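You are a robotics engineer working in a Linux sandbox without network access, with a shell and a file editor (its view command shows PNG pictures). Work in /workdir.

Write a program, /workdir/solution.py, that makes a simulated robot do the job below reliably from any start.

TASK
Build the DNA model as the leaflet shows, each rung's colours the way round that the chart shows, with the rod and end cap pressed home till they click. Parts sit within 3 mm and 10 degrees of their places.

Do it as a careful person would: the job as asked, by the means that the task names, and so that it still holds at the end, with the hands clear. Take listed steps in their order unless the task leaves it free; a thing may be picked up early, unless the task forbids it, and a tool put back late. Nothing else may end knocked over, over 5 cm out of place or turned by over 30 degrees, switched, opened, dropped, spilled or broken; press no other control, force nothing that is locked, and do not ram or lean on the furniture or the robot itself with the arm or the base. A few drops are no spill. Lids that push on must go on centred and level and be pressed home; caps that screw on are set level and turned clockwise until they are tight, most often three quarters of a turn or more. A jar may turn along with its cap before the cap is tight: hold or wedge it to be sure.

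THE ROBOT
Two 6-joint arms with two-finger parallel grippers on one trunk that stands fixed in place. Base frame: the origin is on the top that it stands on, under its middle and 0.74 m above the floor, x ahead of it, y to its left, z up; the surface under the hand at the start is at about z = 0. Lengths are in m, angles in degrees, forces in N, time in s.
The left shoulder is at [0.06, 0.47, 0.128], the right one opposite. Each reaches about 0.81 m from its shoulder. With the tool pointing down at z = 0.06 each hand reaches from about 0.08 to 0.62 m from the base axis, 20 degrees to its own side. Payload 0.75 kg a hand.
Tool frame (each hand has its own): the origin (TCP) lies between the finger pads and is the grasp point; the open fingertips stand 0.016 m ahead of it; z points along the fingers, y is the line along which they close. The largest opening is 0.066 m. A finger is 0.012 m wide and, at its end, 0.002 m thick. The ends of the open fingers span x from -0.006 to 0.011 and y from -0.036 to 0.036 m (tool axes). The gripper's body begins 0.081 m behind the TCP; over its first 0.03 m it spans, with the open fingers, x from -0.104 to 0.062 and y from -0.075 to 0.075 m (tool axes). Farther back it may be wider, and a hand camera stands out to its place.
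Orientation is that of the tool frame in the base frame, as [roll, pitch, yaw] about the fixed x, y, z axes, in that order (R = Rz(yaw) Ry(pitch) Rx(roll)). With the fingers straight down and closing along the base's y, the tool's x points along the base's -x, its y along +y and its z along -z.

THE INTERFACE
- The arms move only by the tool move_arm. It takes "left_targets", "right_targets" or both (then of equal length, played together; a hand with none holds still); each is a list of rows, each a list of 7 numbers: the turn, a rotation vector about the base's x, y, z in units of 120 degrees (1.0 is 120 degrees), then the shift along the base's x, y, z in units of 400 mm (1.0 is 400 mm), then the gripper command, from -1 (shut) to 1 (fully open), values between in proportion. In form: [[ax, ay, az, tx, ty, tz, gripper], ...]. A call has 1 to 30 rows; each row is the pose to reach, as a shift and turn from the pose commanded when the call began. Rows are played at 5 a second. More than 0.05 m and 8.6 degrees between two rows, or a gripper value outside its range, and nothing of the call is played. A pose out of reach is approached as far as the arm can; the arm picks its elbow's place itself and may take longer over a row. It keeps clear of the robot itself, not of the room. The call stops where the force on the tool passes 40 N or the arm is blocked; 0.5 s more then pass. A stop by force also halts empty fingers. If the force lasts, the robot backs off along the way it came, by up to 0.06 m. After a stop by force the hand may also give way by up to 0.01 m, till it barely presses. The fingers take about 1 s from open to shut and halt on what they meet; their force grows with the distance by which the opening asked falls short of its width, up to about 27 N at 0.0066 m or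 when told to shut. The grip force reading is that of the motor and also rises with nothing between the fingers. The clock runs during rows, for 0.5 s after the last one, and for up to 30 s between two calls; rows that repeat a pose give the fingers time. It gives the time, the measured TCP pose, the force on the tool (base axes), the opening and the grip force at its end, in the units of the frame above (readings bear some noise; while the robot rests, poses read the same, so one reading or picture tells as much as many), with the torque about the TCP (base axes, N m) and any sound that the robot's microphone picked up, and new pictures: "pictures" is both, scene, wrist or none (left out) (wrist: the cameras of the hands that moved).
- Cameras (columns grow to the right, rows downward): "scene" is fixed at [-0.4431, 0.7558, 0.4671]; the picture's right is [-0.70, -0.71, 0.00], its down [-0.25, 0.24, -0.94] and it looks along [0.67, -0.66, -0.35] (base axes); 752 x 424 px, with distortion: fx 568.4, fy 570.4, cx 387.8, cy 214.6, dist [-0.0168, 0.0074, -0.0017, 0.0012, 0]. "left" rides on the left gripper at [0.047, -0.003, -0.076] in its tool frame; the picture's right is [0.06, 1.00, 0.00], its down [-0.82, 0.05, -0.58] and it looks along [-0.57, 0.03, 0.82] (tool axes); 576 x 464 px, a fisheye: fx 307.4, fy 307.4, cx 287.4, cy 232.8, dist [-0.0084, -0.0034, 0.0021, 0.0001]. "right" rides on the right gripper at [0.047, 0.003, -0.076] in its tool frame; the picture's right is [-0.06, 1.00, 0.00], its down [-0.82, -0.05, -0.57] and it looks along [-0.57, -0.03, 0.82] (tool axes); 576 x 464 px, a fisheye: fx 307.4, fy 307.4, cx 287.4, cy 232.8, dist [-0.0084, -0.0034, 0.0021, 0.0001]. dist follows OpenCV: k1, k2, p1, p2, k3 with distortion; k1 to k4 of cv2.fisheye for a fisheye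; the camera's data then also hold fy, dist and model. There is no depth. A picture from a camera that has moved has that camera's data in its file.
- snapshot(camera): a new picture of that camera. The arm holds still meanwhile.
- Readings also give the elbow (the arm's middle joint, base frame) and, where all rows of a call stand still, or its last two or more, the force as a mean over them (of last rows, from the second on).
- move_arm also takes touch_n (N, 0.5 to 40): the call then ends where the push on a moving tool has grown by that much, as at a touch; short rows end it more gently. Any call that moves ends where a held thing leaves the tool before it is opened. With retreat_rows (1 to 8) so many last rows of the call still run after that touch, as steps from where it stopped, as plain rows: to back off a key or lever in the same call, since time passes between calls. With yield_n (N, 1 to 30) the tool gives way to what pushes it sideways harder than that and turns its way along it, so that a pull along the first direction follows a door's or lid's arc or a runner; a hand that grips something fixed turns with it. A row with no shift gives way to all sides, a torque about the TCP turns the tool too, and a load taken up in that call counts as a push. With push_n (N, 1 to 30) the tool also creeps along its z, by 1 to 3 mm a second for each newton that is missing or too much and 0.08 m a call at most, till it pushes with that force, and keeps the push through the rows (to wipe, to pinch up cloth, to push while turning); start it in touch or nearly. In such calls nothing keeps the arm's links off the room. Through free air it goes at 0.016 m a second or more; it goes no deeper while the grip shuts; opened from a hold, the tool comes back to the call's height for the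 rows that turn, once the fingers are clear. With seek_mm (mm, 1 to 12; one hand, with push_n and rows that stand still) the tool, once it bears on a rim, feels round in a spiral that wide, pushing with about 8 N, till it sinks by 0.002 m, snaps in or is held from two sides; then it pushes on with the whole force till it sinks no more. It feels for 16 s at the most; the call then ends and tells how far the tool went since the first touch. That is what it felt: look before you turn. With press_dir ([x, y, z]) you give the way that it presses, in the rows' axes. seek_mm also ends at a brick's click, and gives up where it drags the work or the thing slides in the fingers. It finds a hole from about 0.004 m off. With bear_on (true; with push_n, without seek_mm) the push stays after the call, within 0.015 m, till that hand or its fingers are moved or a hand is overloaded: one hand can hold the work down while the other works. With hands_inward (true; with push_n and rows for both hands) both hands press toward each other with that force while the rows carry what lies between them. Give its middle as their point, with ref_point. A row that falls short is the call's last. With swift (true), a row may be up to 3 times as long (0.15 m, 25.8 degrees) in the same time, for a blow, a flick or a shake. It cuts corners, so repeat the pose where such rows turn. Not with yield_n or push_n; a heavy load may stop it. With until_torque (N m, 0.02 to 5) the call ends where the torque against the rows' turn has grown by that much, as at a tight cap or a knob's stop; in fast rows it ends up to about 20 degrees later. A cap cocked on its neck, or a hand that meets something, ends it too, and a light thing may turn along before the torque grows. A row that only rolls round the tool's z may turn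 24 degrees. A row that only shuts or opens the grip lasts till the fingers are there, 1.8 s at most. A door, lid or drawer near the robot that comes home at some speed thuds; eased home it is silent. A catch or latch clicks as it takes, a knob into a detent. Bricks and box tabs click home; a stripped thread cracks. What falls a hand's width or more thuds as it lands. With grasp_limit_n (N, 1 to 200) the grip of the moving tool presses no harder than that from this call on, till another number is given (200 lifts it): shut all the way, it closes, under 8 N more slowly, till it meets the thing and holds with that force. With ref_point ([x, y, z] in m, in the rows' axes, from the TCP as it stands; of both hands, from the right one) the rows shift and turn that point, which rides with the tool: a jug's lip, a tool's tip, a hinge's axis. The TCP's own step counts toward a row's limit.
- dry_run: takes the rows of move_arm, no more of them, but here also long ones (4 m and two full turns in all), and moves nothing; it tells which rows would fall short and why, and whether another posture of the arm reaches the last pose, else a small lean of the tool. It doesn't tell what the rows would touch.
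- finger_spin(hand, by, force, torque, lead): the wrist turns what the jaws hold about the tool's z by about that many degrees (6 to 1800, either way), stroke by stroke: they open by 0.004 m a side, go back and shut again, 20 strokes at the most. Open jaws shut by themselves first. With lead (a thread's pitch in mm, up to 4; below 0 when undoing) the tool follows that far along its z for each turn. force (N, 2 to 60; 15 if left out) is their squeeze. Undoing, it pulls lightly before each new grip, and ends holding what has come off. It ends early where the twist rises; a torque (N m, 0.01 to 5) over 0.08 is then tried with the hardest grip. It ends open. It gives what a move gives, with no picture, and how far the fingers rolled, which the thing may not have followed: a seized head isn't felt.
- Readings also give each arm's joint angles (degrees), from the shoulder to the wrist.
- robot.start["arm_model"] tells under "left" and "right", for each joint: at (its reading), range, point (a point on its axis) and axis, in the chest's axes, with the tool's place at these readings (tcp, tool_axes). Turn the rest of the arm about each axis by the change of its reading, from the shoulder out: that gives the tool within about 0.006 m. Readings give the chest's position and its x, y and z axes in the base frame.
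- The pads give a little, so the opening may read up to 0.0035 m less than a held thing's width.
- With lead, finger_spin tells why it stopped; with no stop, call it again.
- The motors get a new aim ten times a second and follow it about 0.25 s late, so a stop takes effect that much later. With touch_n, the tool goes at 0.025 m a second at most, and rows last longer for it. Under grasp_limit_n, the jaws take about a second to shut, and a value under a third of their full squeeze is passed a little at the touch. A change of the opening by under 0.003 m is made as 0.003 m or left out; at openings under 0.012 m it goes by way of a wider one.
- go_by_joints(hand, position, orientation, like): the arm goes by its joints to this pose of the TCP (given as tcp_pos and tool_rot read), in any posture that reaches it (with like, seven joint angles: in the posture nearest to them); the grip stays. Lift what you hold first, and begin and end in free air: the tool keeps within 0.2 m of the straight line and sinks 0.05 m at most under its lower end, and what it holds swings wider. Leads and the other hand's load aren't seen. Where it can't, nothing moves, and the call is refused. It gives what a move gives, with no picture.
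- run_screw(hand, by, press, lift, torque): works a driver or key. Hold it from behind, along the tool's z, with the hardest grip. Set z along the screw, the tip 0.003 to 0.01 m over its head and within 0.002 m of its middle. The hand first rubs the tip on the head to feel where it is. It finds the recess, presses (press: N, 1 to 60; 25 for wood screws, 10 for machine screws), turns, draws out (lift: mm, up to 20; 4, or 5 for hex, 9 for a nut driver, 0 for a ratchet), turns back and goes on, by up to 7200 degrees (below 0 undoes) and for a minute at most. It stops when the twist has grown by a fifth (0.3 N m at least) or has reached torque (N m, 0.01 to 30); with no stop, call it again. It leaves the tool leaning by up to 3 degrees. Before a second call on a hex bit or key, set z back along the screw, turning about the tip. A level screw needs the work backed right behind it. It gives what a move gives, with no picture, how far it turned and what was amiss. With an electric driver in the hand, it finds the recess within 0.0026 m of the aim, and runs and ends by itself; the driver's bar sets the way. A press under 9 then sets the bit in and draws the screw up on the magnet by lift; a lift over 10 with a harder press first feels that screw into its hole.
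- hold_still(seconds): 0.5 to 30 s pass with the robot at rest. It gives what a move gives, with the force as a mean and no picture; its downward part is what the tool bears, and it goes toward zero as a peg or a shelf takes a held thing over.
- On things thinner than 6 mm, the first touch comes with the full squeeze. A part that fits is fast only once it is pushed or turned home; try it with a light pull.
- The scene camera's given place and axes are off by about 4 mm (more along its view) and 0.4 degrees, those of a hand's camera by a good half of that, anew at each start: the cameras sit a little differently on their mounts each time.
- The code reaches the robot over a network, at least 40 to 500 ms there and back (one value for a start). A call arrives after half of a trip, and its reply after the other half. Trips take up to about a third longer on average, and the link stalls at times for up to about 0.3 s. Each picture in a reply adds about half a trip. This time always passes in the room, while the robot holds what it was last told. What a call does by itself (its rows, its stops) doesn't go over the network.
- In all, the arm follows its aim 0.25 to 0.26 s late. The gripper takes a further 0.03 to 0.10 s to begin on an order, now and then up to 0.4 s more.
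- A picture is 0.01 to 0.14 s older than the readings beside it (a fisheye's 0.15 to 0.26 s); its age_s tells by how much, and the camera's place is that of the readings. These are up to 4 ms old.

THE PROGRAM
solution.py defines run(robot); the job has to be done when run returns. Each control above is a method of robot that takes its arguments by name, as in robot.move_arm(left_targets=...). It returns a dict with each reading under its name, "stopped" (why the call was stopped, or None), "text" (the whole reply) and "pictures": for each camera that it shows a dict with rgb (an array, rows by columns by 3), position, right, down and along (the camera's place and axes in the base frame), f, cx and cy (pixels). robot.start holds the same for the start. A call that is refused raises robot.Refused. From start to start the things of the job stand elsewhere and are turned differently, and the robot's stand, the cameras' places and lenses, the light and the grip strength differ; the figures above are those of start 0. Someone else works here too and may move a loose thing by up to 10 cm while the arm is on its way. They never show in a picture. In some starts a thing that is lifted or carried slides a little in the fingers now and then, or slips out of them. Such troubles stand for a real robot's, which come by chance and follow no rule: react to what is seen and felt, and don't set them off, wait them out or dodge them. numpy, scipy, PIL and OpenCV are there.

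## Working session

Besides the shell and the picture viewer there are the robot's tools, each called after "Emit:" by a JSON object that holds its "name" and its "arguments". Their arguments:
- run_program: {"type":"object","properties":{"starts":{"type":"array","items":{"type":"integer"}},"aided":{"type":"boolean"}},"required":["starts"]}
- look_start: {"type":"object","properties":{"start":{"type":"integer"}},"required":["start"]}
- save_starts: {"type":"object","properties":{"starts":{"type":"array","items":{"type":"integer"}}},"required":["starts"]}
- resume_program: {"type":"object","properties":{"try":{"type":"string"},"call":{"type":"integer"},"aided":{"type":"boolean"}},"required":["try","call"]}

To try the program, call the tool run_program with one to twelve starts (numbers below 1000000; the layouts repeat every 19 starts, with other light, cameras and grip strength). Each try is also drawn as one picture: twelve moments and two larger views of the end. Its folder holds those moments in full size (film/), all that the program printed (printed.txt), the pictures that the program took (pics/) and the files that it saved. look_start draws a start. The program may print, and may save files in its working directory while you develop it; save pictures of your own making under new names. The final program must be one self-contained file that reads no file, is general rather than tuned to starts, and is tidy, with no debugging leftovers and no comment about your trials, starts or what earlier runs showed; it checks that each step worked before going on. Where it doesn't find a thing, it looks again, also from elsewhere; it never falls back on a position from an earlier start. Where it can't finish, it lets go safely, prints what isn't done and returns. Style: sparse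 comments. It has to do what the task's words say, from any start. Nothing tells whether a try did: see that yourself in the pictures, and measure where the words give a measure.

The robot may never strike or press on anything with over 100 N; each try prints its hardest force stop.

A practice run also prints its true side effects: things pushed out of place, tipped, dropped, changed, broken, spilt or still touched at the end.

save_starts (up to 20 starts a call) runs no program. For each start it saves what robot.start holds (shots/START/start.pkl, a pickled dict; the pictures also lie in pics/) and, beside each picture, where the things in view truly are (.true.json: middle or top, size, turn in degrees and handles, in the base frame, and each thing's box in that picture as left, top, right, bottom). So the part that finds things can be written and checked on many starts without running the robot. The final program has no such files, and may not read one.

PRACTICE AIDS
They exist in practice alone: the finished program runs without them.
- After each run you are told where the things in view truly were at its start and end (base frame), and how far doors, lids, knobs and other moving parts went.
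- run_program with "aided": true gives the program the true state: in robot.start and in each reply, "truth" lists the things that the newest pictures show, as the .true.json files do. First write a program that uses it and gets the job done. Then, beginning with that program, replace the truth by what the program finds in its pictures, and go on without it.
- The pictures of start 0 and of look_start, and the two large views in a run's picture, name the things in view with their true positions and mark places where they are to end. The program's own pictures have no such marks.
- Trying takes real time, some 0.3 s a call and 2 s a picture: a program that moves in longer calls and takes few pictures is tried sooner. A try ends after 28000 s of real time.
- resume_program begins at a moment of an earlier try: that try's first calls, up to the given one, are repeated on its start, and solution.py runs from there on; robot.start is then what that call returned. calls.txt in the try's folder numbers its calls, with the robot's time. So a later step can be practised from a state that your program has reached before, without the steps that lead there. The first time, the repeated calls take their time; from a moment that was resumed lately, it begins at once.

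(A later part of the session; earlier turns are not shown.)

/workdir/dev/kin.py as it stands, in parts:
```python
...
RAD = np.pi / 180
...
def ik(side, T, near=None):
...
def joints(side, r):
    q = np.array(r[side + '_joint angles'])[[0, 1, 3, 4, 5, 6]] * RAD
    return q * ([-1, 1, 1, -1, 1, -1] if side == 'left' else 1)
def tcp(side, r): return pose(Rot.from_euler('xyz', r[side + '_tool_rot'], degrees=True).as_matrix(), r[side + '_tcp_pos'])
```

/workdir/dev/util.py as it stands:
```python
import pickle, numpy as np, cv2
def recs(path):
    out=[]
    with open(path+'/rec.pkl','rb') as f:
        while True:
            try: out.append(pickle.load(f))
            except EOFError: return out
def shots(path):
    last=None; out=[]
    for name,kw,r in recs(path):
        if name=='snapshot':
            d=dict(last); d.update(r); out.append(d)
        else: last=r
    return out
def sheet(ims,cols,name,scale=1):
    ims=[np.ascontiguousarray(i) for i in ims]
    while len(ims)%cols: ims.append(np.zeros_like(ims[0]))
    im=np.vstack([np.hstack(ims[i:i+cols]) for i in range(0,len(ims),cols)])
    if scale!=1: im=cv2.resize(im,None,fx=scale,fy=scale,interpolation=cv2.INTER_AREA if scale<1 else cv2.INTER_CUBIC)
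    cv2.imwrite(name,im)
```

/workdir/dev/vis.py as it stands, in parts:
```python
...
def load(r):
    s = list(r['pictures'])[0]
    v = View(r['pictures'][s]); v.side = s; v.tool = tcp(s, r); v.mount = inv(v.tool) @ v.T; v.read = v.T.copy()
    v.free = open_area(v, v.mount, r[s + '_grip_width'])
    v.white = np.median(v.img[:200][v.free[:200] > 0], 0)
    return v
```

Emit:
{"name": "run_program", "arguments": {"starts": [1,2,5,8,9,13,15,18], "aided": true}}

```text
start 1: the program ran to its end; ended at 134 s after 95 calls; force stops 0; side effects: none; picture: runs/007_start1/film.png
truly, at the start (base frame, m): model foot middle [0.267, -0.002, 0.017], turned -83.0 degrees; black spacer middle [0.403, 0.501, 0.01], turned -86.0 degrees; red and green rung middle [0.24, -0.223, 0.012], turned -169.0 degrees; red and green rung middle [0.138, 0.358, 0.012], turned 5.0 degrees; yellow and blue rung middle [0.281, 0.235, 0.012], turned -6.0 degrees; yellow and blue rung middle [0.424, 0.078, 0.012], turned -80.0 degrees; yellow and blue rung middle [0.383, -0.313, 0.012], turned 1.0 degrees; red and green rung middle [0.273, 0.13, 0.012], turned -4.0 degrees; yellow and blue rung middle [0.385, -0.06, 0.012], turned 89.0 degrees; red and green rung middle [0.297, 0.343, 0.012], turned 21.0 degrees; red and green rung middle [0.423, 0.234, 0.012], turned -18.0 degrees; yellow and blue rung middle [0.276, -0.141, 0.012], turned 171.0 degrees; yellow and blue rung middle [0.433, -0.191, 0.012], turned -10.0 degrees; red and green rung middle [0.177, -0.377, 0.012], turned 81.0 degrees; name plate middle [0.378, -0.4, 0.043], turned -1.0 degrees; centre rod middle [0.451, -0.401, 0.13], turned -91.0 degrees
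truly, at the end (base frame, m): model foot middle [0.267, -0.002, 0.017], turned -83.0 degrees; black spacer middle [0.403, 0.501, 0.01], turned -86.0 degrees; red and green rung middle [0.24, -0.223, 0.012], turned -169.0 degrees; red and green rung middle [0.138, 0.358, 0.012], turned 5.0 degrees; yellow and blue rung middle [0.281, 0.235, 0.012], turned -6.0 degrees; yellow and blue rung middle [0.424, 0.078, 0.012], turned -80.0 degrees; yellow and blue rung middle [0.383, -0.313, 0.012], turned 1.0 degrees; red and green rung middle [0.273, 0.13, 0.012], turned -4.0 degrees; yellow and blue rung middle [0.385, -0.06, 0.012], turned 89.0 degrees; red and green rung middle [0.297, 0.343, 0.012], turned 21.0 degrees; red and green rung middle [0.423, 0.234, 0.012], turned -18.0 degrees; yellow and blue rung middle [0.276, -0.141, 0.012], turned 171.0 degrees; yellow and blue rung middle [0.433, -0.191, 0.012], turned -10.0 degrees; red and green rung middle [0.177, -0.377, 0.012], turned 81.0 degrees; name plate middle [0.378, -0.4, 0.043], turned -1.0 degrees; centre rod middle [0.451, -0.401, 0.13], turned -91.0 degrees

start 2: the program ran to its end; ended at 124 s after 95 calls; force stops 0; side effects: none; picture: runs/007_start2/film.png
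truly, at the start (base frame, m): model foot middle [0.239, -0.009, 0.017], turned -96.0 degrees; black spacer middle [0.41, 0.391, 0.01], turned 177.0 degrees; red and green rung middle [0.214, -0.255, 0.012], turned 176.0 degrees; red and green rung middle [0.411, 0.303, 0.012], turned -8.0 degrees; yellow and blue rung middle [0.219, 0.194, 0.012], turned 179.0 degrees; yellow and blue rung middle [0.44, 0.084, 0.012], turned 177.0 degrees; yellow and blue rung middle [0.395, -0.309, 0.012], turned 12.0 degrees; red and green rung middle [0.234, 0.119, 0.012], turned -10.0 degrees; yellow and blue rung middle [0.428, 0.015, 0.012], turned -2.0 degrees; red and green rung middle [0.138, 0.313, 0.012], turned -64.0 degrees; red and green rung middle [0.431, 0.228, 0.012], turned -7.0 degrees; yellow and blue rung middle [0.227, -0.155, 0.012], turned 151.0 degrees; yellow and blue rung middle [0.398, -0.199, 0.012], turned -1.0 degrees; red and green rung middle [0.212, -0.38, 0.012], turned 142.0 degrees; name plate middle [0.351, -0.408, 0.043], turned -11.0 degrees; centre rod middle [0.423, -0.421, 0.13], turned -101.0 degrees
truly, at the end (base frame, m): model foot middle [0.239, -0.009, 0.017], turned -96.0 degrees; black spacer middle [0.41, 0.391, 0.01], turned 177.0 degrees; red and green rung middle [0.214, -0.255, 0.012], turned 176.0 degrees; red and green rung middle [0.411, 0.303, 0.012], turned -8.0 degrees; yellow and blue rung middle [0.219, 0.194, 0.012], turned 179.0 degrees; yellow and blue rung middle [0.44, 0.084, 0.012], turned 177.0 degrees; yellow and blue rung middle [0.395, -0.309, 0.012], turned 12.0 degrees; red and green rung middle [0.234, 0.119, 0.012], turned -10.0 degrees; yellow and blue rung middle [0.428, 0.015, 0.012], turned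 -2.0 degrees; red and green rung middle [0.138, 0.313, 0.012], turned -64.0 degrees; red and green rung middle [0.431, 0.228, 0.012], turned -7.0 degrees; yellow and blue rung middle [0.227, -0.155, 0.012], turned 151.0 degrees; yellow and blue rung middle [0.398, -0.199, 0.012], turned -1.0 degrees; red and green rung middle [0.212, -0.38, 0.012], turned 142.0 degrees; name plate middle [0.351, -0.408, 0.043], turned -11.0 degrees; centre rod middle [0.423, -0.421, 0.13], turned -101.0 degrees

start 5: the program ran to its end; ended at 128 s after 95 calls; force stops 0; side effects: none; picture: runs/007_start5/film.png
truly, at the start (base frame, m): model foot middle [0.139, 0.046, 0.017], turned -90.0 degrees; black spacer middle [0.251, 0.345, 0.01], turned -87.0 degrees; red and green rung middle [0.232, -0.214, 0.012], turned -14.0 degrees; red and green rung middle [0.406, 0.276, 0.012], turned -126.0 degrees; yellow and blue rung middle [0.251, 0.273, 0.012], turned 3.0 degrees; yellow and blue rung middle [0.404, 0.172, 0.012], turned 174.0 degrees; yellow and blue rung middle [0.376, -0.272, 0.012], turned -3.0 degrees; red and green rung middle [0.251, 0.187, 0.012], turned -25.0 degrees; yellow and blue rung middle [0.383, -0.119, 0.012], turned -13.0 degrees; red and green rung middle [0.408, 0.403, 0.012], turned 179.0 degrees; red and green rung middle [0.364, 0.031, 0.012], turned -111.0 degrees; yellow and blue rung middle [0.162, -0.103, 0.012], turned 149.0 degrees; yellow and blue rung middle [0.389, -0.195, 0.012], turned -1.0 degrees; red and green rung middle [0.201, -0.377, 0.012], turned -103.0 degrees; name plate middle [0.336, -0.356, 0.043], turned -6.0 degrees; centre rod middle [0.408, -0.363, 0.13], turned -96.0 degrees
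truly, at the end (base frame, m): model foot middle [0.139, 0.046, 0.017], turned -90.0 degrees; black spacer middle [0.251, 0.345, 0.01], turned -87.0 degrees; red and green rung middle [0.232, -0.214, 0.012], turned -14.0 degrees; red and green rung middle [0.406, 0.276, 0.012], turned -126.0 degrees; yellow and blue rung middle [0.251, 0.273, 0.012], turned 3.0 degrees; yellow and blue rung middle [0.404, 0.172, 0.012], turned 174.0 degrees; yellow and blue rung middle [0.376, -0.272, 0.012], turned -3.0 degrees; red and green rung middle [0.251, 0.187, 0.012], turned -25.0 degrees; yellow and blue rung middle [0.383, -0.119, 0.012], turned -13.0 degrees; red and green rung middle [0.408, 0.403, 0.012], turned 179.0 degrees; red and green rung middle [0.364, 0.031, 0.012], turned -111.0 degrees; yellow and blue rung middle [0.162, -0.103, 0.012], turned 149.0 degrees; yellow and blue rung middle [0.389, -0.195, 0.012], turned -1.0 degrees; red and green rung middle [0.201, -0.377, 0.012], turned -103.0 degrees; name plate middle [0.336, -0.356, 0.043], turned -6.0 degrees; centre rod middle [0.408, -0.363, 0.13], turned -96.0 degrees

start 8: the program ran to its end; ended at 128 s after 95 calls; force stops 0; side effects: none; picture: runs/007_start8/film.png
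truly, at the start (base frame, m): model foot middle [0.333, -0.13, 0.017], turned -92.0 degrees; black spacer middle [0.338, 0.345, 0.01], turned 111.0 degrees; red and green rung middle [0.109, -0.185, 0.012], turned 97.0 degrees; red and green rung middle [0.428, 0.333, 0.012], turned -75.0 degrees; yellow and blue rung middle [0.22, 0.196, 0.012], turned 0.0 degrees; yellow and blue rung middle [0.406, 0.058, 0.012], turned -150.0 degrees; yellow and blue rung middle [0.404, -0.499, 0.012], turned 127.0 degrees; red and green rung middle [0.269, 0.098, 0.012], turned -9.0 degrees; yellow and blue rung middle [0.474, -0.135, 0.012], turned -107.0 degrees; red and green rung middle [0.117, 0.285, 0.012], turned 17.0 degrees; red and green rung middle [0.358, 0.205, 0.012], turned 20.0 degrees; yellow and blue rung middle [0.178, -0.051, 0.012], turned -90.0 degrees; yellow and blue rung middle [0.454, -0.254, 0.012], turned -2.0 degrees; red and green rung middle [0.245, -0.343, 0.012], turned -108.0 degrees; name plate middle [0.389, -0.387, 0.043], turned 1.0 degrees; centre rod middle [0.462, -0.385, 0.13], turned -89.0 degrees
truly, at the end (base frame, m): model foot middle [0.333, -0.13, 0.017], turned -92.0 degrees; black spacer middle [0.338, 0.345, 0.01], turned 111.0 degrees; red and green rung middle [0.109, -0.185, 0.012], turned 97.0 degrees; red and green rung middle [0.428, 0.333, 0.012], turned -75.0 degrees; yellow and blue rung middle [0.22, 0.196, 0.012], turned 0.0 degrees; yellow and blue rung middle [0.406, 0.058, 0.012], turned -150.0 degrees; yellow and blue rung middle [0.404, -0.499, 0.012], turned 127.0 degrees; red and green rung middle [0.269, 0.098, 0.012], turned -9.0 degrees; yellow and blue rung middle [0.474, -0.135, 0.012], turned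 -107.0 degrees; red and green rung middle [0.117, 0.285, 0.012], turned 17.0 degrees; red and green rung middle [0.358, 0.205, 0.012], turned 20.0 degrees; yellow and blue rung middle [0.178, -0.051, 0.012], turned -90.0 degrees; yellow and blue rung middle [0.454, -0.254, 0.012], turned -2.0 degrees; red and green rung middle [0.245, -0.343, 0.012], turned -108.0 degrees; name plate middle [0.389, -0.387, 0.043], turned 1.0 degrees; centre rod middle [0.462, -0.385, 0.13], turned -89.0 degrees

start 9: the program ran to its end; ended at 165 s after 95 calls; force stops 0; side effects: none; picture: runs/007_start9/film.png
truly, at the start (base frame, m): model foot middle [0.281, -0.059, 0.017], turned -178.0 degrees; black spacer middle [0.13, 0.304, 0.01], turned 64.0 degrees; red and green rung middle [0.313, -0.246, 0.012], turned 0.0 degrees; red and green rung middle [0.349, 0.297, 0.012], turned 72.0 degrees; yellow and blue rung middle [0.195, 0.19, 0.012], turned 6.0 degrees; yellow and blue rung middle [0.426, 0.106, 0.012], turned 20.0 degrees; yellow and blue rung middle [0.452, -0.423, 0.012], turned -13.0 degrees; red and green rung middle [0.198, 0.09, 0.012], turned 17.0 degrees; yellow and blue rung middle [0.447, -0.204, 0.012], turned -180.0 degrees; red and green rung middle [0.32, 0.436, 0.012], turned -148.0 degrees; red and green rung middle [0.393, 0.191, 0.012], turned 0.0 degrees; yellow and blue rung middle [0.274, -0.177, 0.012], turned 177.0 degrees; yellow and blue rung middle [0.446, -0.126, 0.012], turned 7.0 degrees; red and green rung middle [0.169, -0.29, 0.012], turned -22.0 degrees; name plate middle [0.258, -0.413, 0.043], turned 2.0 degrees; centre rod middle [0.331, -0.411, 0.13], turned -88.0 degrees
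truly, at the end (base frame, m): model foot middle [0.281, -0.059, 0.017], turned -178.0 degrees; black spacer middle [0.13, 0.304, 0.01], turned 64.0 degrees; red and green rung middle [0.313, -0.246, 0.012], turned 0.0 degrees; red and green rung middle [0.349, 0.297, 0.012], turned 72.0 degrees; yellow and blue rung middle [0.195, 0.19, 0.012], turned 6.0 degrees; yellow and blue rung middle [0.426, 0.106, 0.012], turned 20.0 degrees; yellow and blue rung middle [0.452, -0.423, 0.012], turned -13.0 degrees; red and green rung middle [0.198, 0.09, 0.012], turned 17.0 degrees; yellow and blue rung middle [0.447, -0.204, 0.012], turned -180.0 degrees; red and green rung middle [0.32, 0.436, 0.012], turned -148.0 degrees; red and green rung middle [0.393, 0.191, 0.012], turned 0.0 degrees; yellow and blue rung middle [0.274, -0.177, 0.012], turned 177.0 degrees; yellow and blue rung middle [0.446, -0.126, 0.012], turned 7.0 degrees; red and green rung middle [0.169, -0.29, 0.012], turned -22.0 degrees; name plate middle [0.258, -0.413, 0.043], turned 2.0 degrees; centre rod middle [0.331, -0.411, 0.13], turned -88.0 degrees

start 13: the program ran to its end; ended at 143 s after 95 calls; force stops 0; side effects: none; picture: runs/007_start13/film.png
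truly, at the start (base frame, m): model foot middle [0.248, -0.016, 0.017], turned 107.0 degrees; black spacer middle [0.311, 0.298, 0.01], turned 0.0 degrees; red and green rung middle [0.278, -0.243, 0.012], turned -179.0 degrees; red and green rung middle [0.403, 0.318, 0.012], turned 158.0 degrees; yellow and blue rung middle [0.172, 0.217, 0.012], turned -14.0 degrees; yellow and blue rung middle [0.445, -0.041, 0.012], turned 9.0 degrees; yellow and blue rung middle [0.437, -0.317, 0.012], turned 1.0 degrees; red and green rung middle [0.351, 0.155, 0.012], turned 106.0 degrees; yellow and blue rung middle [0.432, -0.139, 0.012], turned -176.0 degrees; red and green rung middle [0.197, 0.351, 0.012], turned -72.0 degrees; red and green rung middle [0.459, 0.122, 0.012], turned -126.0 degrees; yellow and blue rung middle [0.258, -0.161, 0.012], turned 159.0 degrees; yellow and blue rung middle [0.42, -0.234, 0.012], turned 22.0 degrees; red and green rung middle [0.199, -0.389, 0.012], turned 93.0 degrees; name plate middle [0.397, -0.406, 0.043], turned -4.0 degrees; centre rod middle [0.47, -0.411, 0.13], turned -94.0 degrees
truly, at the end (base frame, m): model foot middle [0.248, -0.016, 0.017], turned 107.0 degrees; black spacer middle [0.311, 0.298, 0.01], turned 0.0 degrees; red and green rung middle [0.278, -0.243, 0.012], turned -179.0 degrees; red and green rung middle [0.403, 0.318, 0.012], turned 158.0 degrees; yellow and blue rung middle [0.172, 0.217, 0.012], turned -14.0 degrees; yellow and blue rung middle [0.445, -0.041, 0.012], turned 9.0 degrees; yellow and blue rung middle [0.437, -0.317, 0.012], turned 1.0 degrees; red and green rung middle [0.351, 0.155, 0.012], turned 106.0 degrees; yellow and blue rung middle [0.432, -0.139, 0.012], turned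 -176.0 degrees; red and green rung middle [0.197, 0.351, 0.012], turned -72.0 degrees; red and green rung middle [0.459, 0.122, 0.012], turned -126.0 degrees; yellow and blue rung middle [0.258, -0.161, 0.012], turned 159.0 degrees; yellow and blue rung middle [0.42, -0.234, 0.012], turned 22.0 degrees; red and green rung middle [0.199, -0.389, 0.012], turned 93.0 degrees; name plate middle [0.397, -0.406, 0.043], turned -4.0 degrees; centre rod middle [0.47, -0.411, 0.13], turned -94.0 degrees

start 15: the program ran to its end; ended at 126 s after 95 calls; force stops 0; side effects: none; picture: runs/007_start15/film.png
truly, at the start (base frame, m): model foot middle [0.173, 0.015, 0.017], turned -111.0 degrees; black spacer middle [0.131, 0.354, 0.01], turned 152.0 degrees; red and green rung middle [0.04, -0.18, 0.012], turned 160.0 degrees; red and green rung middle [0.426, 0.403, 0.012], turned -74.0 degrees; yellow and blue rung middle [0.347, 0.019, 0.012], turned -162.0 degrees; yellow and blue rung middle [0.274, 0.198, 0.012], turned -67.0 degrees; yellow and blue rung middle [0.399, -0.293, 0.012], turned -7.0 degrees; red and green rung middle [0.394, 0.265, 0.012], turned 157.0 degrees; yellow and blue rung middle [0.382, -0.107, 0.012], turned 17.0 degrees; red and green rung middle [0.04, 0.234, 0.012], turned -142.0 degrees; red and green rung middle [0.251, 0.495, 0.012], turned 1.0 degrees; yellow and blue rung middle [0.242, -0.161, 0.012], turned -162.0 degrees; yellow and blue rung middle [0.392, -0.215, 0.012], turned -2.0 degrees; red and green rung middle [0.175, -0.344, 0.012], turned -92.0 degrees; name plate middle [0.322, -0.385, 0.043], turned -7.0 degrees; centre rod middle [0.394, -0.394, 0.13], turned -97.0 degrees
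truly, at the end (base frame, m): model foot middle [0.173, 0.015, 0.017], turned -111.0 degrees; black spacer middle [0.131, 0.354, 0.01], turned 152.0 degrees; red and green rung middle [0.04, -0.18, 0.012], turned 160.0 degrees; red and green rung middle [0.426, 0.403, 0.012], turned -74.0 degrees; yellow and blue rung middle [0.347, 0.019, 0.012], turned -162.0 degrees; yellow and blue rung middle [0.274, 0.198, 0.012], turned -67.0 degrees; yellow and blue rung middle [0.399, -0.293, 0.012], turned -7.0 degrees; red and green rung middle [0.394, 0.265, 0.012], turned 157.0 degrees; yellow and blue rung middle [0.382, -0.107, 0.012], turned 17.0 degrees; red and green rung middle [0.04, 0.234, 0.012], turned -142.0 degrees; red and green rung middle [0.251, 0.495, 0.012], turned 1.0 degrees; yellow and blue rung middle [0.242, -0.161, 0.012], turned -162.0 degrees; yellow and blue rung middle [0.392, -0.215, 0.012], turned -2.0 degrees; red and green rung middle [0.175, -0.344, 0.012], turned -92.0 degrees; name plate middle [0.322, -0.385, 0.043], turned -7.0 degrees; centre rod middle [0.394, -0.394, 0.13], turned -97.0 degrees

start 18: the program ran to its end; ended at 156 s after 95 calls; force stops 0; side effects: none; picture: runs/007_start18/film.png
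truly, at the start (base frame, m): model foot middle [0.256, -0.023, 0.017], turned 107.0 degrees; black spacer middle [0.367, 0.467, 0.01], turned -45.0 degrees; red and green rung middle [0.27, -0.254, 0.012], turned -172.0 degrees; red and green rung middle [0.145, 0.168, 0.012], turned 173.0 degrees; yellow and blue rung middle [0.292, 0.202, 0.012], turned -25.0 degrees; yellow and blue rung middle [0.377, 0.365, 0.012], turned 175.0 degrees; yellow and blue rung middle [0.427, -0.306, 0.012], turned -127.0 degrees; red and green rung middle [0.279, 0.115, 0.012], turned 3.0 degrees; yellow and blue rung middle [0.42, -0.193, 0.012], turned 177.0 degrees; red and green rung middle [0.202, 0.4, 0.012], turned -145.0 degrees; red and green rung middle [0.421, 0.15, 0.012], turned 112.0 degrees; yellow and blue rung middle [0.278, -0.154, 0.012], turned 179.0 degrees; yellow and blue rung middle [0.42, -0.114, 0.012], turned -166.0 degrees; red and green rung middle [0.282, -0.35, 0.012], turned 8.0 degrees; name plate middle [0.265, -0.451, 0.043], turned -25.0 degrees; centre rod middle [0.331, -0.482, 0.13], turned -115.0 degrees
truly, at the end (base frame, m): model foot middle [0.256, -0.023, 0.017], turned 107.0 degrees; black spacer middle [0.367, 0.467, 0.01], turned -45.0 degrees; red and green rung middle [0.27, -0.254, 0.012], turned -172.0 degrees; red and green rung middle [0.145, 0.168, 0.012], turned 173.0 degrees; yellow and blue rung middle [0.292, 0.202, 0.012], turned -25.0 degrees; yellow and blue rung middle [0.377, 0.365, 0.012], turned 175.0 degrees; yellow and blue rung middle [0.427, -0.306, 0.012], turned -127.0 degrees; red and green rung middle [0.279, 0.115, 0.012], turned 3.0 degrees; yellow and blue rung middle [0.42, -0.193, 0.012],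 turned 177.0 degrees; red and green rung middle [0.202, 0.4, 0.012], turned -145.0 degrees; red and green rung middle [0.421, 0.15, 0.012], turned 112.0 degrees; yellow and blue rung middle [0.278, -0.154, 0.012], turned 179.0 degrees; yellow and blue rung middle [0.42, -0.114, 0.012], turned -166.0 degrees; red and green rung middle [0.282, -0.35, 0.012], turned 8.0 degrees; name plate middle [0.265, -0.451, 0.043], turned -25.0 degrees; centre rod middle [0.331, -0.482, 0.13], turned -115.0 degrees
```

```bash
cd /workdir/dev; cat > /tmp/hy.py <<'E'
import sys; sys.path.insert(0,'/workdir/dev')
from util import *; from kin import *
np.set_printoptions(precision=2,suppress=True,linewidth=200)
im=np.full((900,1800,3),255,np.uint8); step=np.array([.1,.15,.15,.08,.08,.1])
for n,st in enumerate((1,2,5,8,9,13,15,18)):
    R=recs('/workdir/runs/007_start%d'%st)
    k=[i for i,(a,kw,r) in enumerate(R) if a=='hold_still'][0]
    Q=np.array([ik('left',tcp('left',r),joints('left',r)) for a,kw,r in R[k-42:k+1]])/RAD
    c=np.cumsum([1]*10+[-1]*16+[1]*16+[0])[:,None]*step
    if n==0: print(np.diff([r['time'] for a,kw,r in R[k-5:k+1]])); print(R[k-1][2]['text'])
    Q-=Q[9]-c[9]
    for j in range(6):
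        p=np.c_[c[:,j]/step[j]*30+250+600*(j%3), 230+450*(j//3)-(Q[:,j]/step[j]-5)*30]
        cv2.polylines(im,[p.astype(np.int32)],False,[(0,0,0),(255,0,0),(0,0,255),(0,150,0),(200,0,200),(0,150,200),(150,150,0),(120,120,120)][n],1,cv2.LINE_AA)
    print(st,'band',((Q-c)[22:26].mean(0)-(Q-c)[38:42].mean(0))/2)
cv2.imwrite('/tmp/a.png',cv2.resize(im,None,fx=.75,fy=.75,interpolation=cv2.INTER_AREA))
E
python /tmp/hy.py
```

```text
[0.9 0.8 0.9 0.8 2.7]
time: 77.4
left_tcp_pos: [0.2786, 0.0592, 0.2884]
left_tool_rot: [-176.9, -39.9, -27.7]
left_wrist_force: [0.1, -0.5, 1.6]
left_moment: [-0.04, 0.04, -0.02]
left_grip_width: 0.066
left_gripper_force: 0.1
left_joint angles: [74.5, 3.0, 0.0, 83.8, -32.6, 69.2, -126.9]
left_elbow: [0.0801, 0.3981, 0.425]
right_tcp_pos: [0.2966, -0.4242, 0.3225]
right_tool_rot: [179.5, -0.2, 179.9]
right_wrist_force: [-0.1, 0.1, 0.2]
right_moment: [0.0, 0.0, 0.01]
right_grip_width: 0.066
right_gripper_force: 0.1
right_joint angles: [10.5, -19.5, 0.0, 91.7, 0.6, 107.9, 10.7]
right_elbow: [0.0171, -0.478, 0.4309]
left joints allow a turn about the tool's z of: [40.0, -300.0]
chest position: [-0.0, 0.0, 0.128]
chest axes: [[1.0, 0.0, 0.0], [0.0, 1.0, 0.0], [0.0, 0.0, 1.0]]
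1 band [0.25 0.7  0.19 0.13 0.22 0.09]
2 band [0.28 0.73 0.14 0.24 0.17 0.16]
5 band [ 0.36  0.72 -0.03  0.02  0.3   0.33]
8 band [0.36 0.64 0.16 0.1  0.07 0.24]
9 band [0.2  0.72 0.34 0.25 0.15 0.15]
13 band [0.18 0.8  0.08 0.06 0.23 0.13]
15 band [0.22 0.71 0.27 0.14 0.16 0.05]
18 band [0.26 0.71 0.19 0.1  0.08 0.22]
```

View /tmp/a.png

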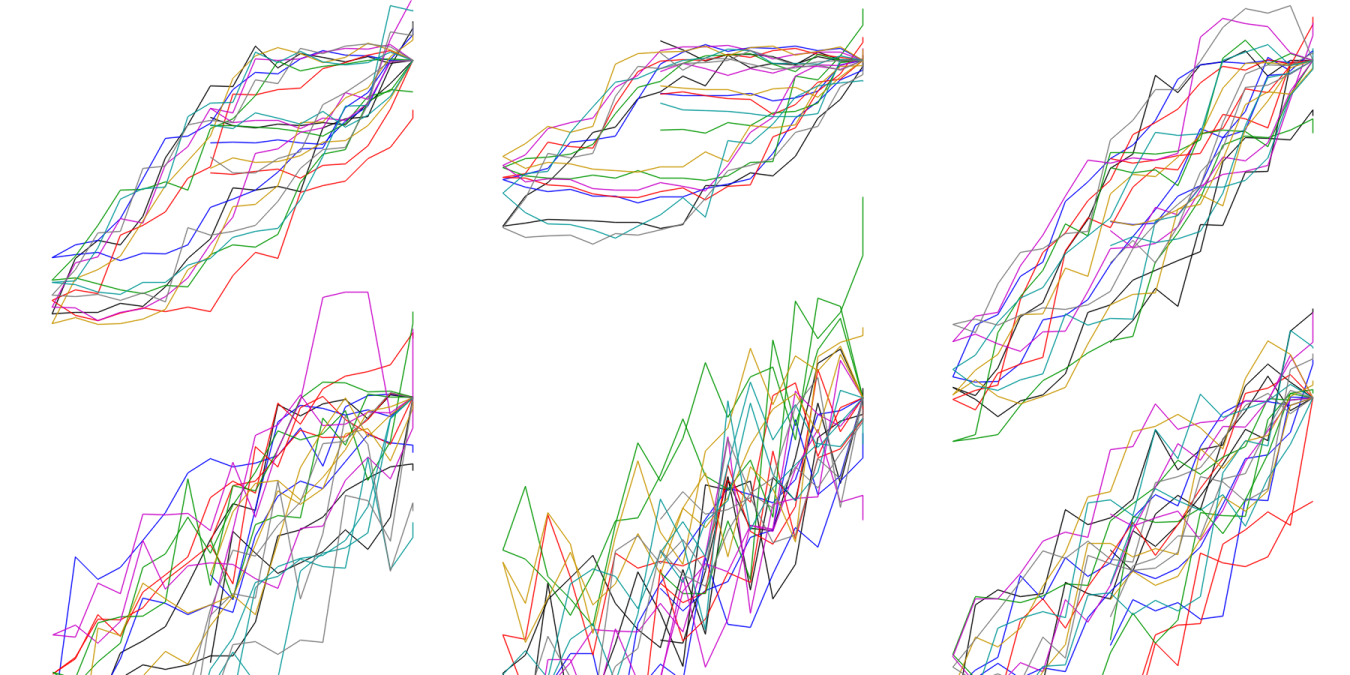

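```bash
cd /workdir/dev; cat > /tmp/hy.py <<'E'
import sys; sys.path.insert(0,'/workdir/dev')
from util import *; from vis import *
np.set_printoptions(precision=2,suppress=True,linewidth=200)
step=np.array([.1,.15,.15,.08,.08,.1])
R=recs('/workdir/runs/007_start1')
k=[i for i,(a,kw,r) in enumerate(R) if a=='hold_still'][0]
for a,kw,r in R[k-22:k+1]:
    print(joints('left',r)/RAD, ik('left',tcp('left',r),joints('left',r))/RAD-joints('left',r)/RAD, r['left_tcp_pos'], r['right_tcp_pos'],r['right_tool_rot'])
S=shots('/workdir/runs/007_start1')
print({k:v for k,v in S[0]['pictures']['left'].items() if k!='rgb'})
for s in S[:10]:
    v=load(s); print(v.mount[:3,3]*1000,Rot.from_matrix(v.mount[:3,:3]).as_euler('xyz',degrees=True))
E
python /tmp/hy.py
```

```text
[-75.1   2.5  82.9  32.1  68.4 126. ] [ 0.06  0.07 -0.05 -0.07  0.1  -0.01] [0.2733, 0.0534, 0.2978] [0.2967, -0.4241, 0.3224] [179.5, -0.2, 179.9]
[-75.3   2.5  82.6  32.1  68.6 125.6] [-0.    0.04 -0.09 -0.12  0.07  0.02] [0.2714, 0.0523, 0.3] [0.2967, -0.4241, 0.3224] [179.5, -0.2, 179.9]
[-75.4   2.3  82.4  32.   68.6 125.6] [-0.03  0.05  0.01 -0.06 -0.01  0.01] [0.2703, 0.0519, 0.3022] [0.2967, -0.4241, 0.3224] [179.5, -0.2, 179.9]
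[-75.4   2.2  82.   31.8  68.6 125.6] [-0.01  0.01  0.08 -0.06 -0.09  0.04] [0.27, 0.0513, 0.3054] [0.2967, -0.4241, 0.3224] [179.5, -0.2, 179.9]
[-75.5   2.1  81.9  31.7  68.2 125.6] [ 0.01  0.01 -0.01  0.05  0.11 -0.03] [0.2695, 0.0503, 0.3077] [0.2967, -0.4241, 0.3224] [179.5, -0.2, 179.9]
[-75.7   1.9  81.9  31.7  68.2 125.1] [-0.04  0.02  0.05  0.05  0.05 -0.09] [0.2675, 0.0499, 0.309] [0.2967, -0.4241, 0.3224] [179.5, -0.2, 179.9]
[-75.7   1.9  81.9  31.8  68.  125. ] [-0.03  0.04 -0.04 -0.03 -0.01 -0.02] [0.2677, 0.0489, 0.3098] [0.2966, -0.4241, 0.3224] [179.5, -0.2, 179.9]
[-75.7   1.9  81.9  31.8  68.4 125. ] [-0.03  0.06 -0.15 -0.07  0.17  0.02] [0.2676, 0.0504, 0.3095] [0.2966, -0.4241, 0.3224] [179.5, -0.2, 179.9]
[-75.7   1.9  81.9  31.9  68.1 125.2] [ 0.01  0.05 -0.05 -0.05  0.   -0.08] [0.2682, 0.0494, 0.3097] [0.2966, -0.4241, 0.3224] [179.5, -0.2, 179.9]
[-75.7   1.9  81.9  31.9  68.2 125.3] [-0.    0.05 -0.01 -0.   -0.06 -0.08] [0.2682, 0.0496, 0.3095] [0.2966, -0.4241, 0.3225] [179.5, -0.2, 179.9]
[-75.6   1.9  82.1  31.9  68.3 125.7] [-0.01  0.04 -0.07 -0.02  0.06 -0.03] [0.2687, 0.0509, 0.3083] [0.2966, -0.4241, 0.3225] [179.5, -0.2, 179.9]
[-75.5   1.9  82.5  31.9  68.5 125.7] [ 0.01  0.04 -0.06 -0.    0.11 -0.08] [0.2694, 0.053, 0.3052] [0.2966, -0.4241, 0.3225] [179.5, -0.2, 179.9]
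[-75.4   1.9  82.5  31.9  68.4 125.7] [-0.    0.   -0.01  0.03  0.06 -0.11] [0.2701, 0.0531, 0.3054] [0.2966, -0.4241, 0.3225] [179.5, -0.2, 179.9]
[-75.2   1.9  82.6  31.9  68.3 125.9] [ 0.02  0.02  0.06  0.03 -0.03 -0.  ] [0.2717, 0.0536, 0.3044] [0.2966, -0.4242, 0.3225] [179.5, -0.2, 179.9]
[-75.2   2.1  82.7  32.   68.9 125.9] [ 0.01  0.08  0.02  0.05  0.02 -0.07] [0.272, 0.0551, 0.3012] [0.2966, -0.4242, 0.3225] [179.5, -0.2, 179.9]
[-75.2   2.2  82.8  32.4  68.8 125.9] [ 0.03 -0.02 -0.01 -0.05  0.1   0.03] [0.2729, 0.0555, 0.3013] [0.2966, -0.4242, 0.3225] [179.5, -0.2, 179.9]
[-75.2   2.2  83.   32.4  68.8 126.1] [ 0.01  0.07 -0.15 -0.03  0.13 -0.05] [0.2728, 0.0554, 0.3002] [0.2966, -0.4242, 0.3225] [179.5, -0.2, 179.9]
[-74.9   2.2  83.4  32.4  68.5 126.2] [-0.01  0.05  0.05  0.02  0.01 -0.01] [0.2747, 0.0565, 0.297] [0.2966, -0.4242, 0.3225] [179.5, -0.2, 179.9]
[-74.9   2.4  83.6  32.6  68.7 126.3] [ 0.03 -0.02  0.01 -0.09 -0.06  0.05] [0.2752, 0.0571, 0.2949] [0.2966, -0.4242, 0.3225] [179.5, -0.2, 179.9]
[-74.9   2.7  83.6  32.6  69.1 126.3] [ 0.04 -0.06  0.   -0.04 -0.01 -0.  ] [0.2755, 0.0579, 0.2924] [0.2966, -0.4242, 0.3225] [179.5, -0.2, 179.9]
[-74.6   2.7  83.6  32.6  69.1 126.9] [-0.04  0.06 -0.01  0.    0.05 -0.12] [0.2773, 0.0586, 0.2915] [0.2966, -0.4242, 0.3225] [179.5, -0.2, 179.9]
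[-74.5   3.   83.8  32.6  69.2 126.9] [ 0.04 -0.02 -0.01  0.01 -0.03 -0.03] [0.2786, 0.0592, 0.2884] [0.2966, -0.4242, 0.3225] [179.5, -0.2, 179.9]
[-74.5   3.   83.8  32.6  69.2 126.9] [ 0.06  0.06 -0.04 -0.01  0.06 -0.01] [0.2788, 0.0593, 0.2879] [0.2966, -0.4242, 0.3224] [179.5, -0.2, 179.9]
{'position': array([0.36, 0.42, 0.39]), 'right': array([-0.06,  1.  , -0.  ]), 'down': array([0.82, 0.05, 0.57]), 'along': array([ 0.57,  0.03, -0.82]), 'f': 307.4, 'cx': 287.4, 'cy': 232.8, 'fy': 307.4, 'dist': array([-0.01, -0.  ,  0.  ,  0.  ]), 'model': 'fisheye', 'age_s': 0.225}
[ 47.18  -2.62 -75.83] [-35.08  -0.    86.63]
[ 46.83  -2.95 -76.16] [-35.04  -0.03  86.65]
[ 46.89  -3.26 -76.26] [-35.05  -0.07  86.64]
[ 47.27  -3.08 -75.8 ] [-34.93  -0.07  86.58]
[ 46.88  -2.78 -76.18] [-34.99  -0.12  86.64]
[ 46.69  -2.84 -76.23] [-35.09  -0.09  86.58]
[ 47.39  -2.79 -76.29] [-35.     0.1   86.54]
[ 47.21  -2.82 -76.02] [-34.98   0.07  86.54]
[ 47.58  -2.62 -76.13] [-35.14   0.11  86.52]
[ 47.55  -2.85 -76.09] [-35.19   0.1   86.5 ]
```

```bash
cd /workdir/dev; cat > /tmp/sp.py <<'E'
import sys; sys.path.insert(0,'/workdir/dev')
from util import *; from vis import *
L=pickle.load(open('/workdir/runs/005_start1/log.pkl','rb'))
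print([t for t,r in L])
ims=[]
for t,r in L:
    if t in('spacer','cap','tip','plate'):
        im=list(r['pictures'].values())[0]['rgb'][:,:,::-1]
        ims.append((255*(im/255.)**.7).astype(np.uint8)[:360,40:-40])
sheet(ims,4,'/tmp/a.png',.95)
E
python /tmp/sp.py
```

```text
['calR', 'calR', 'calR', 'calR', 'calR', 'calR', 'calR', 'calR', 'calR', 'calR', 'calR', 'calR', 'calR', 'calR', 'calR', 'calR', 'calR', 'back0', 'back0', 'back0', 'back0', 'back0', 'back0', 'back0', 'back0', 'back3', 'back3', 'back3', 'back3', 'back3', 'back3', 'back3', 'back3', 'back5', 'back5', 'back5', 'back5', 'back5', 'back5', 'back5', 'back5', 'hand', 'hand', 'hand', 'cap', 'spacer', 'spacer', 'finger', 'finger', 'finger', 'finger', 'finger', 'tip', 'tip', 'plate', 'finger', 'finger', 'finger', 'finger', 'finger']
```

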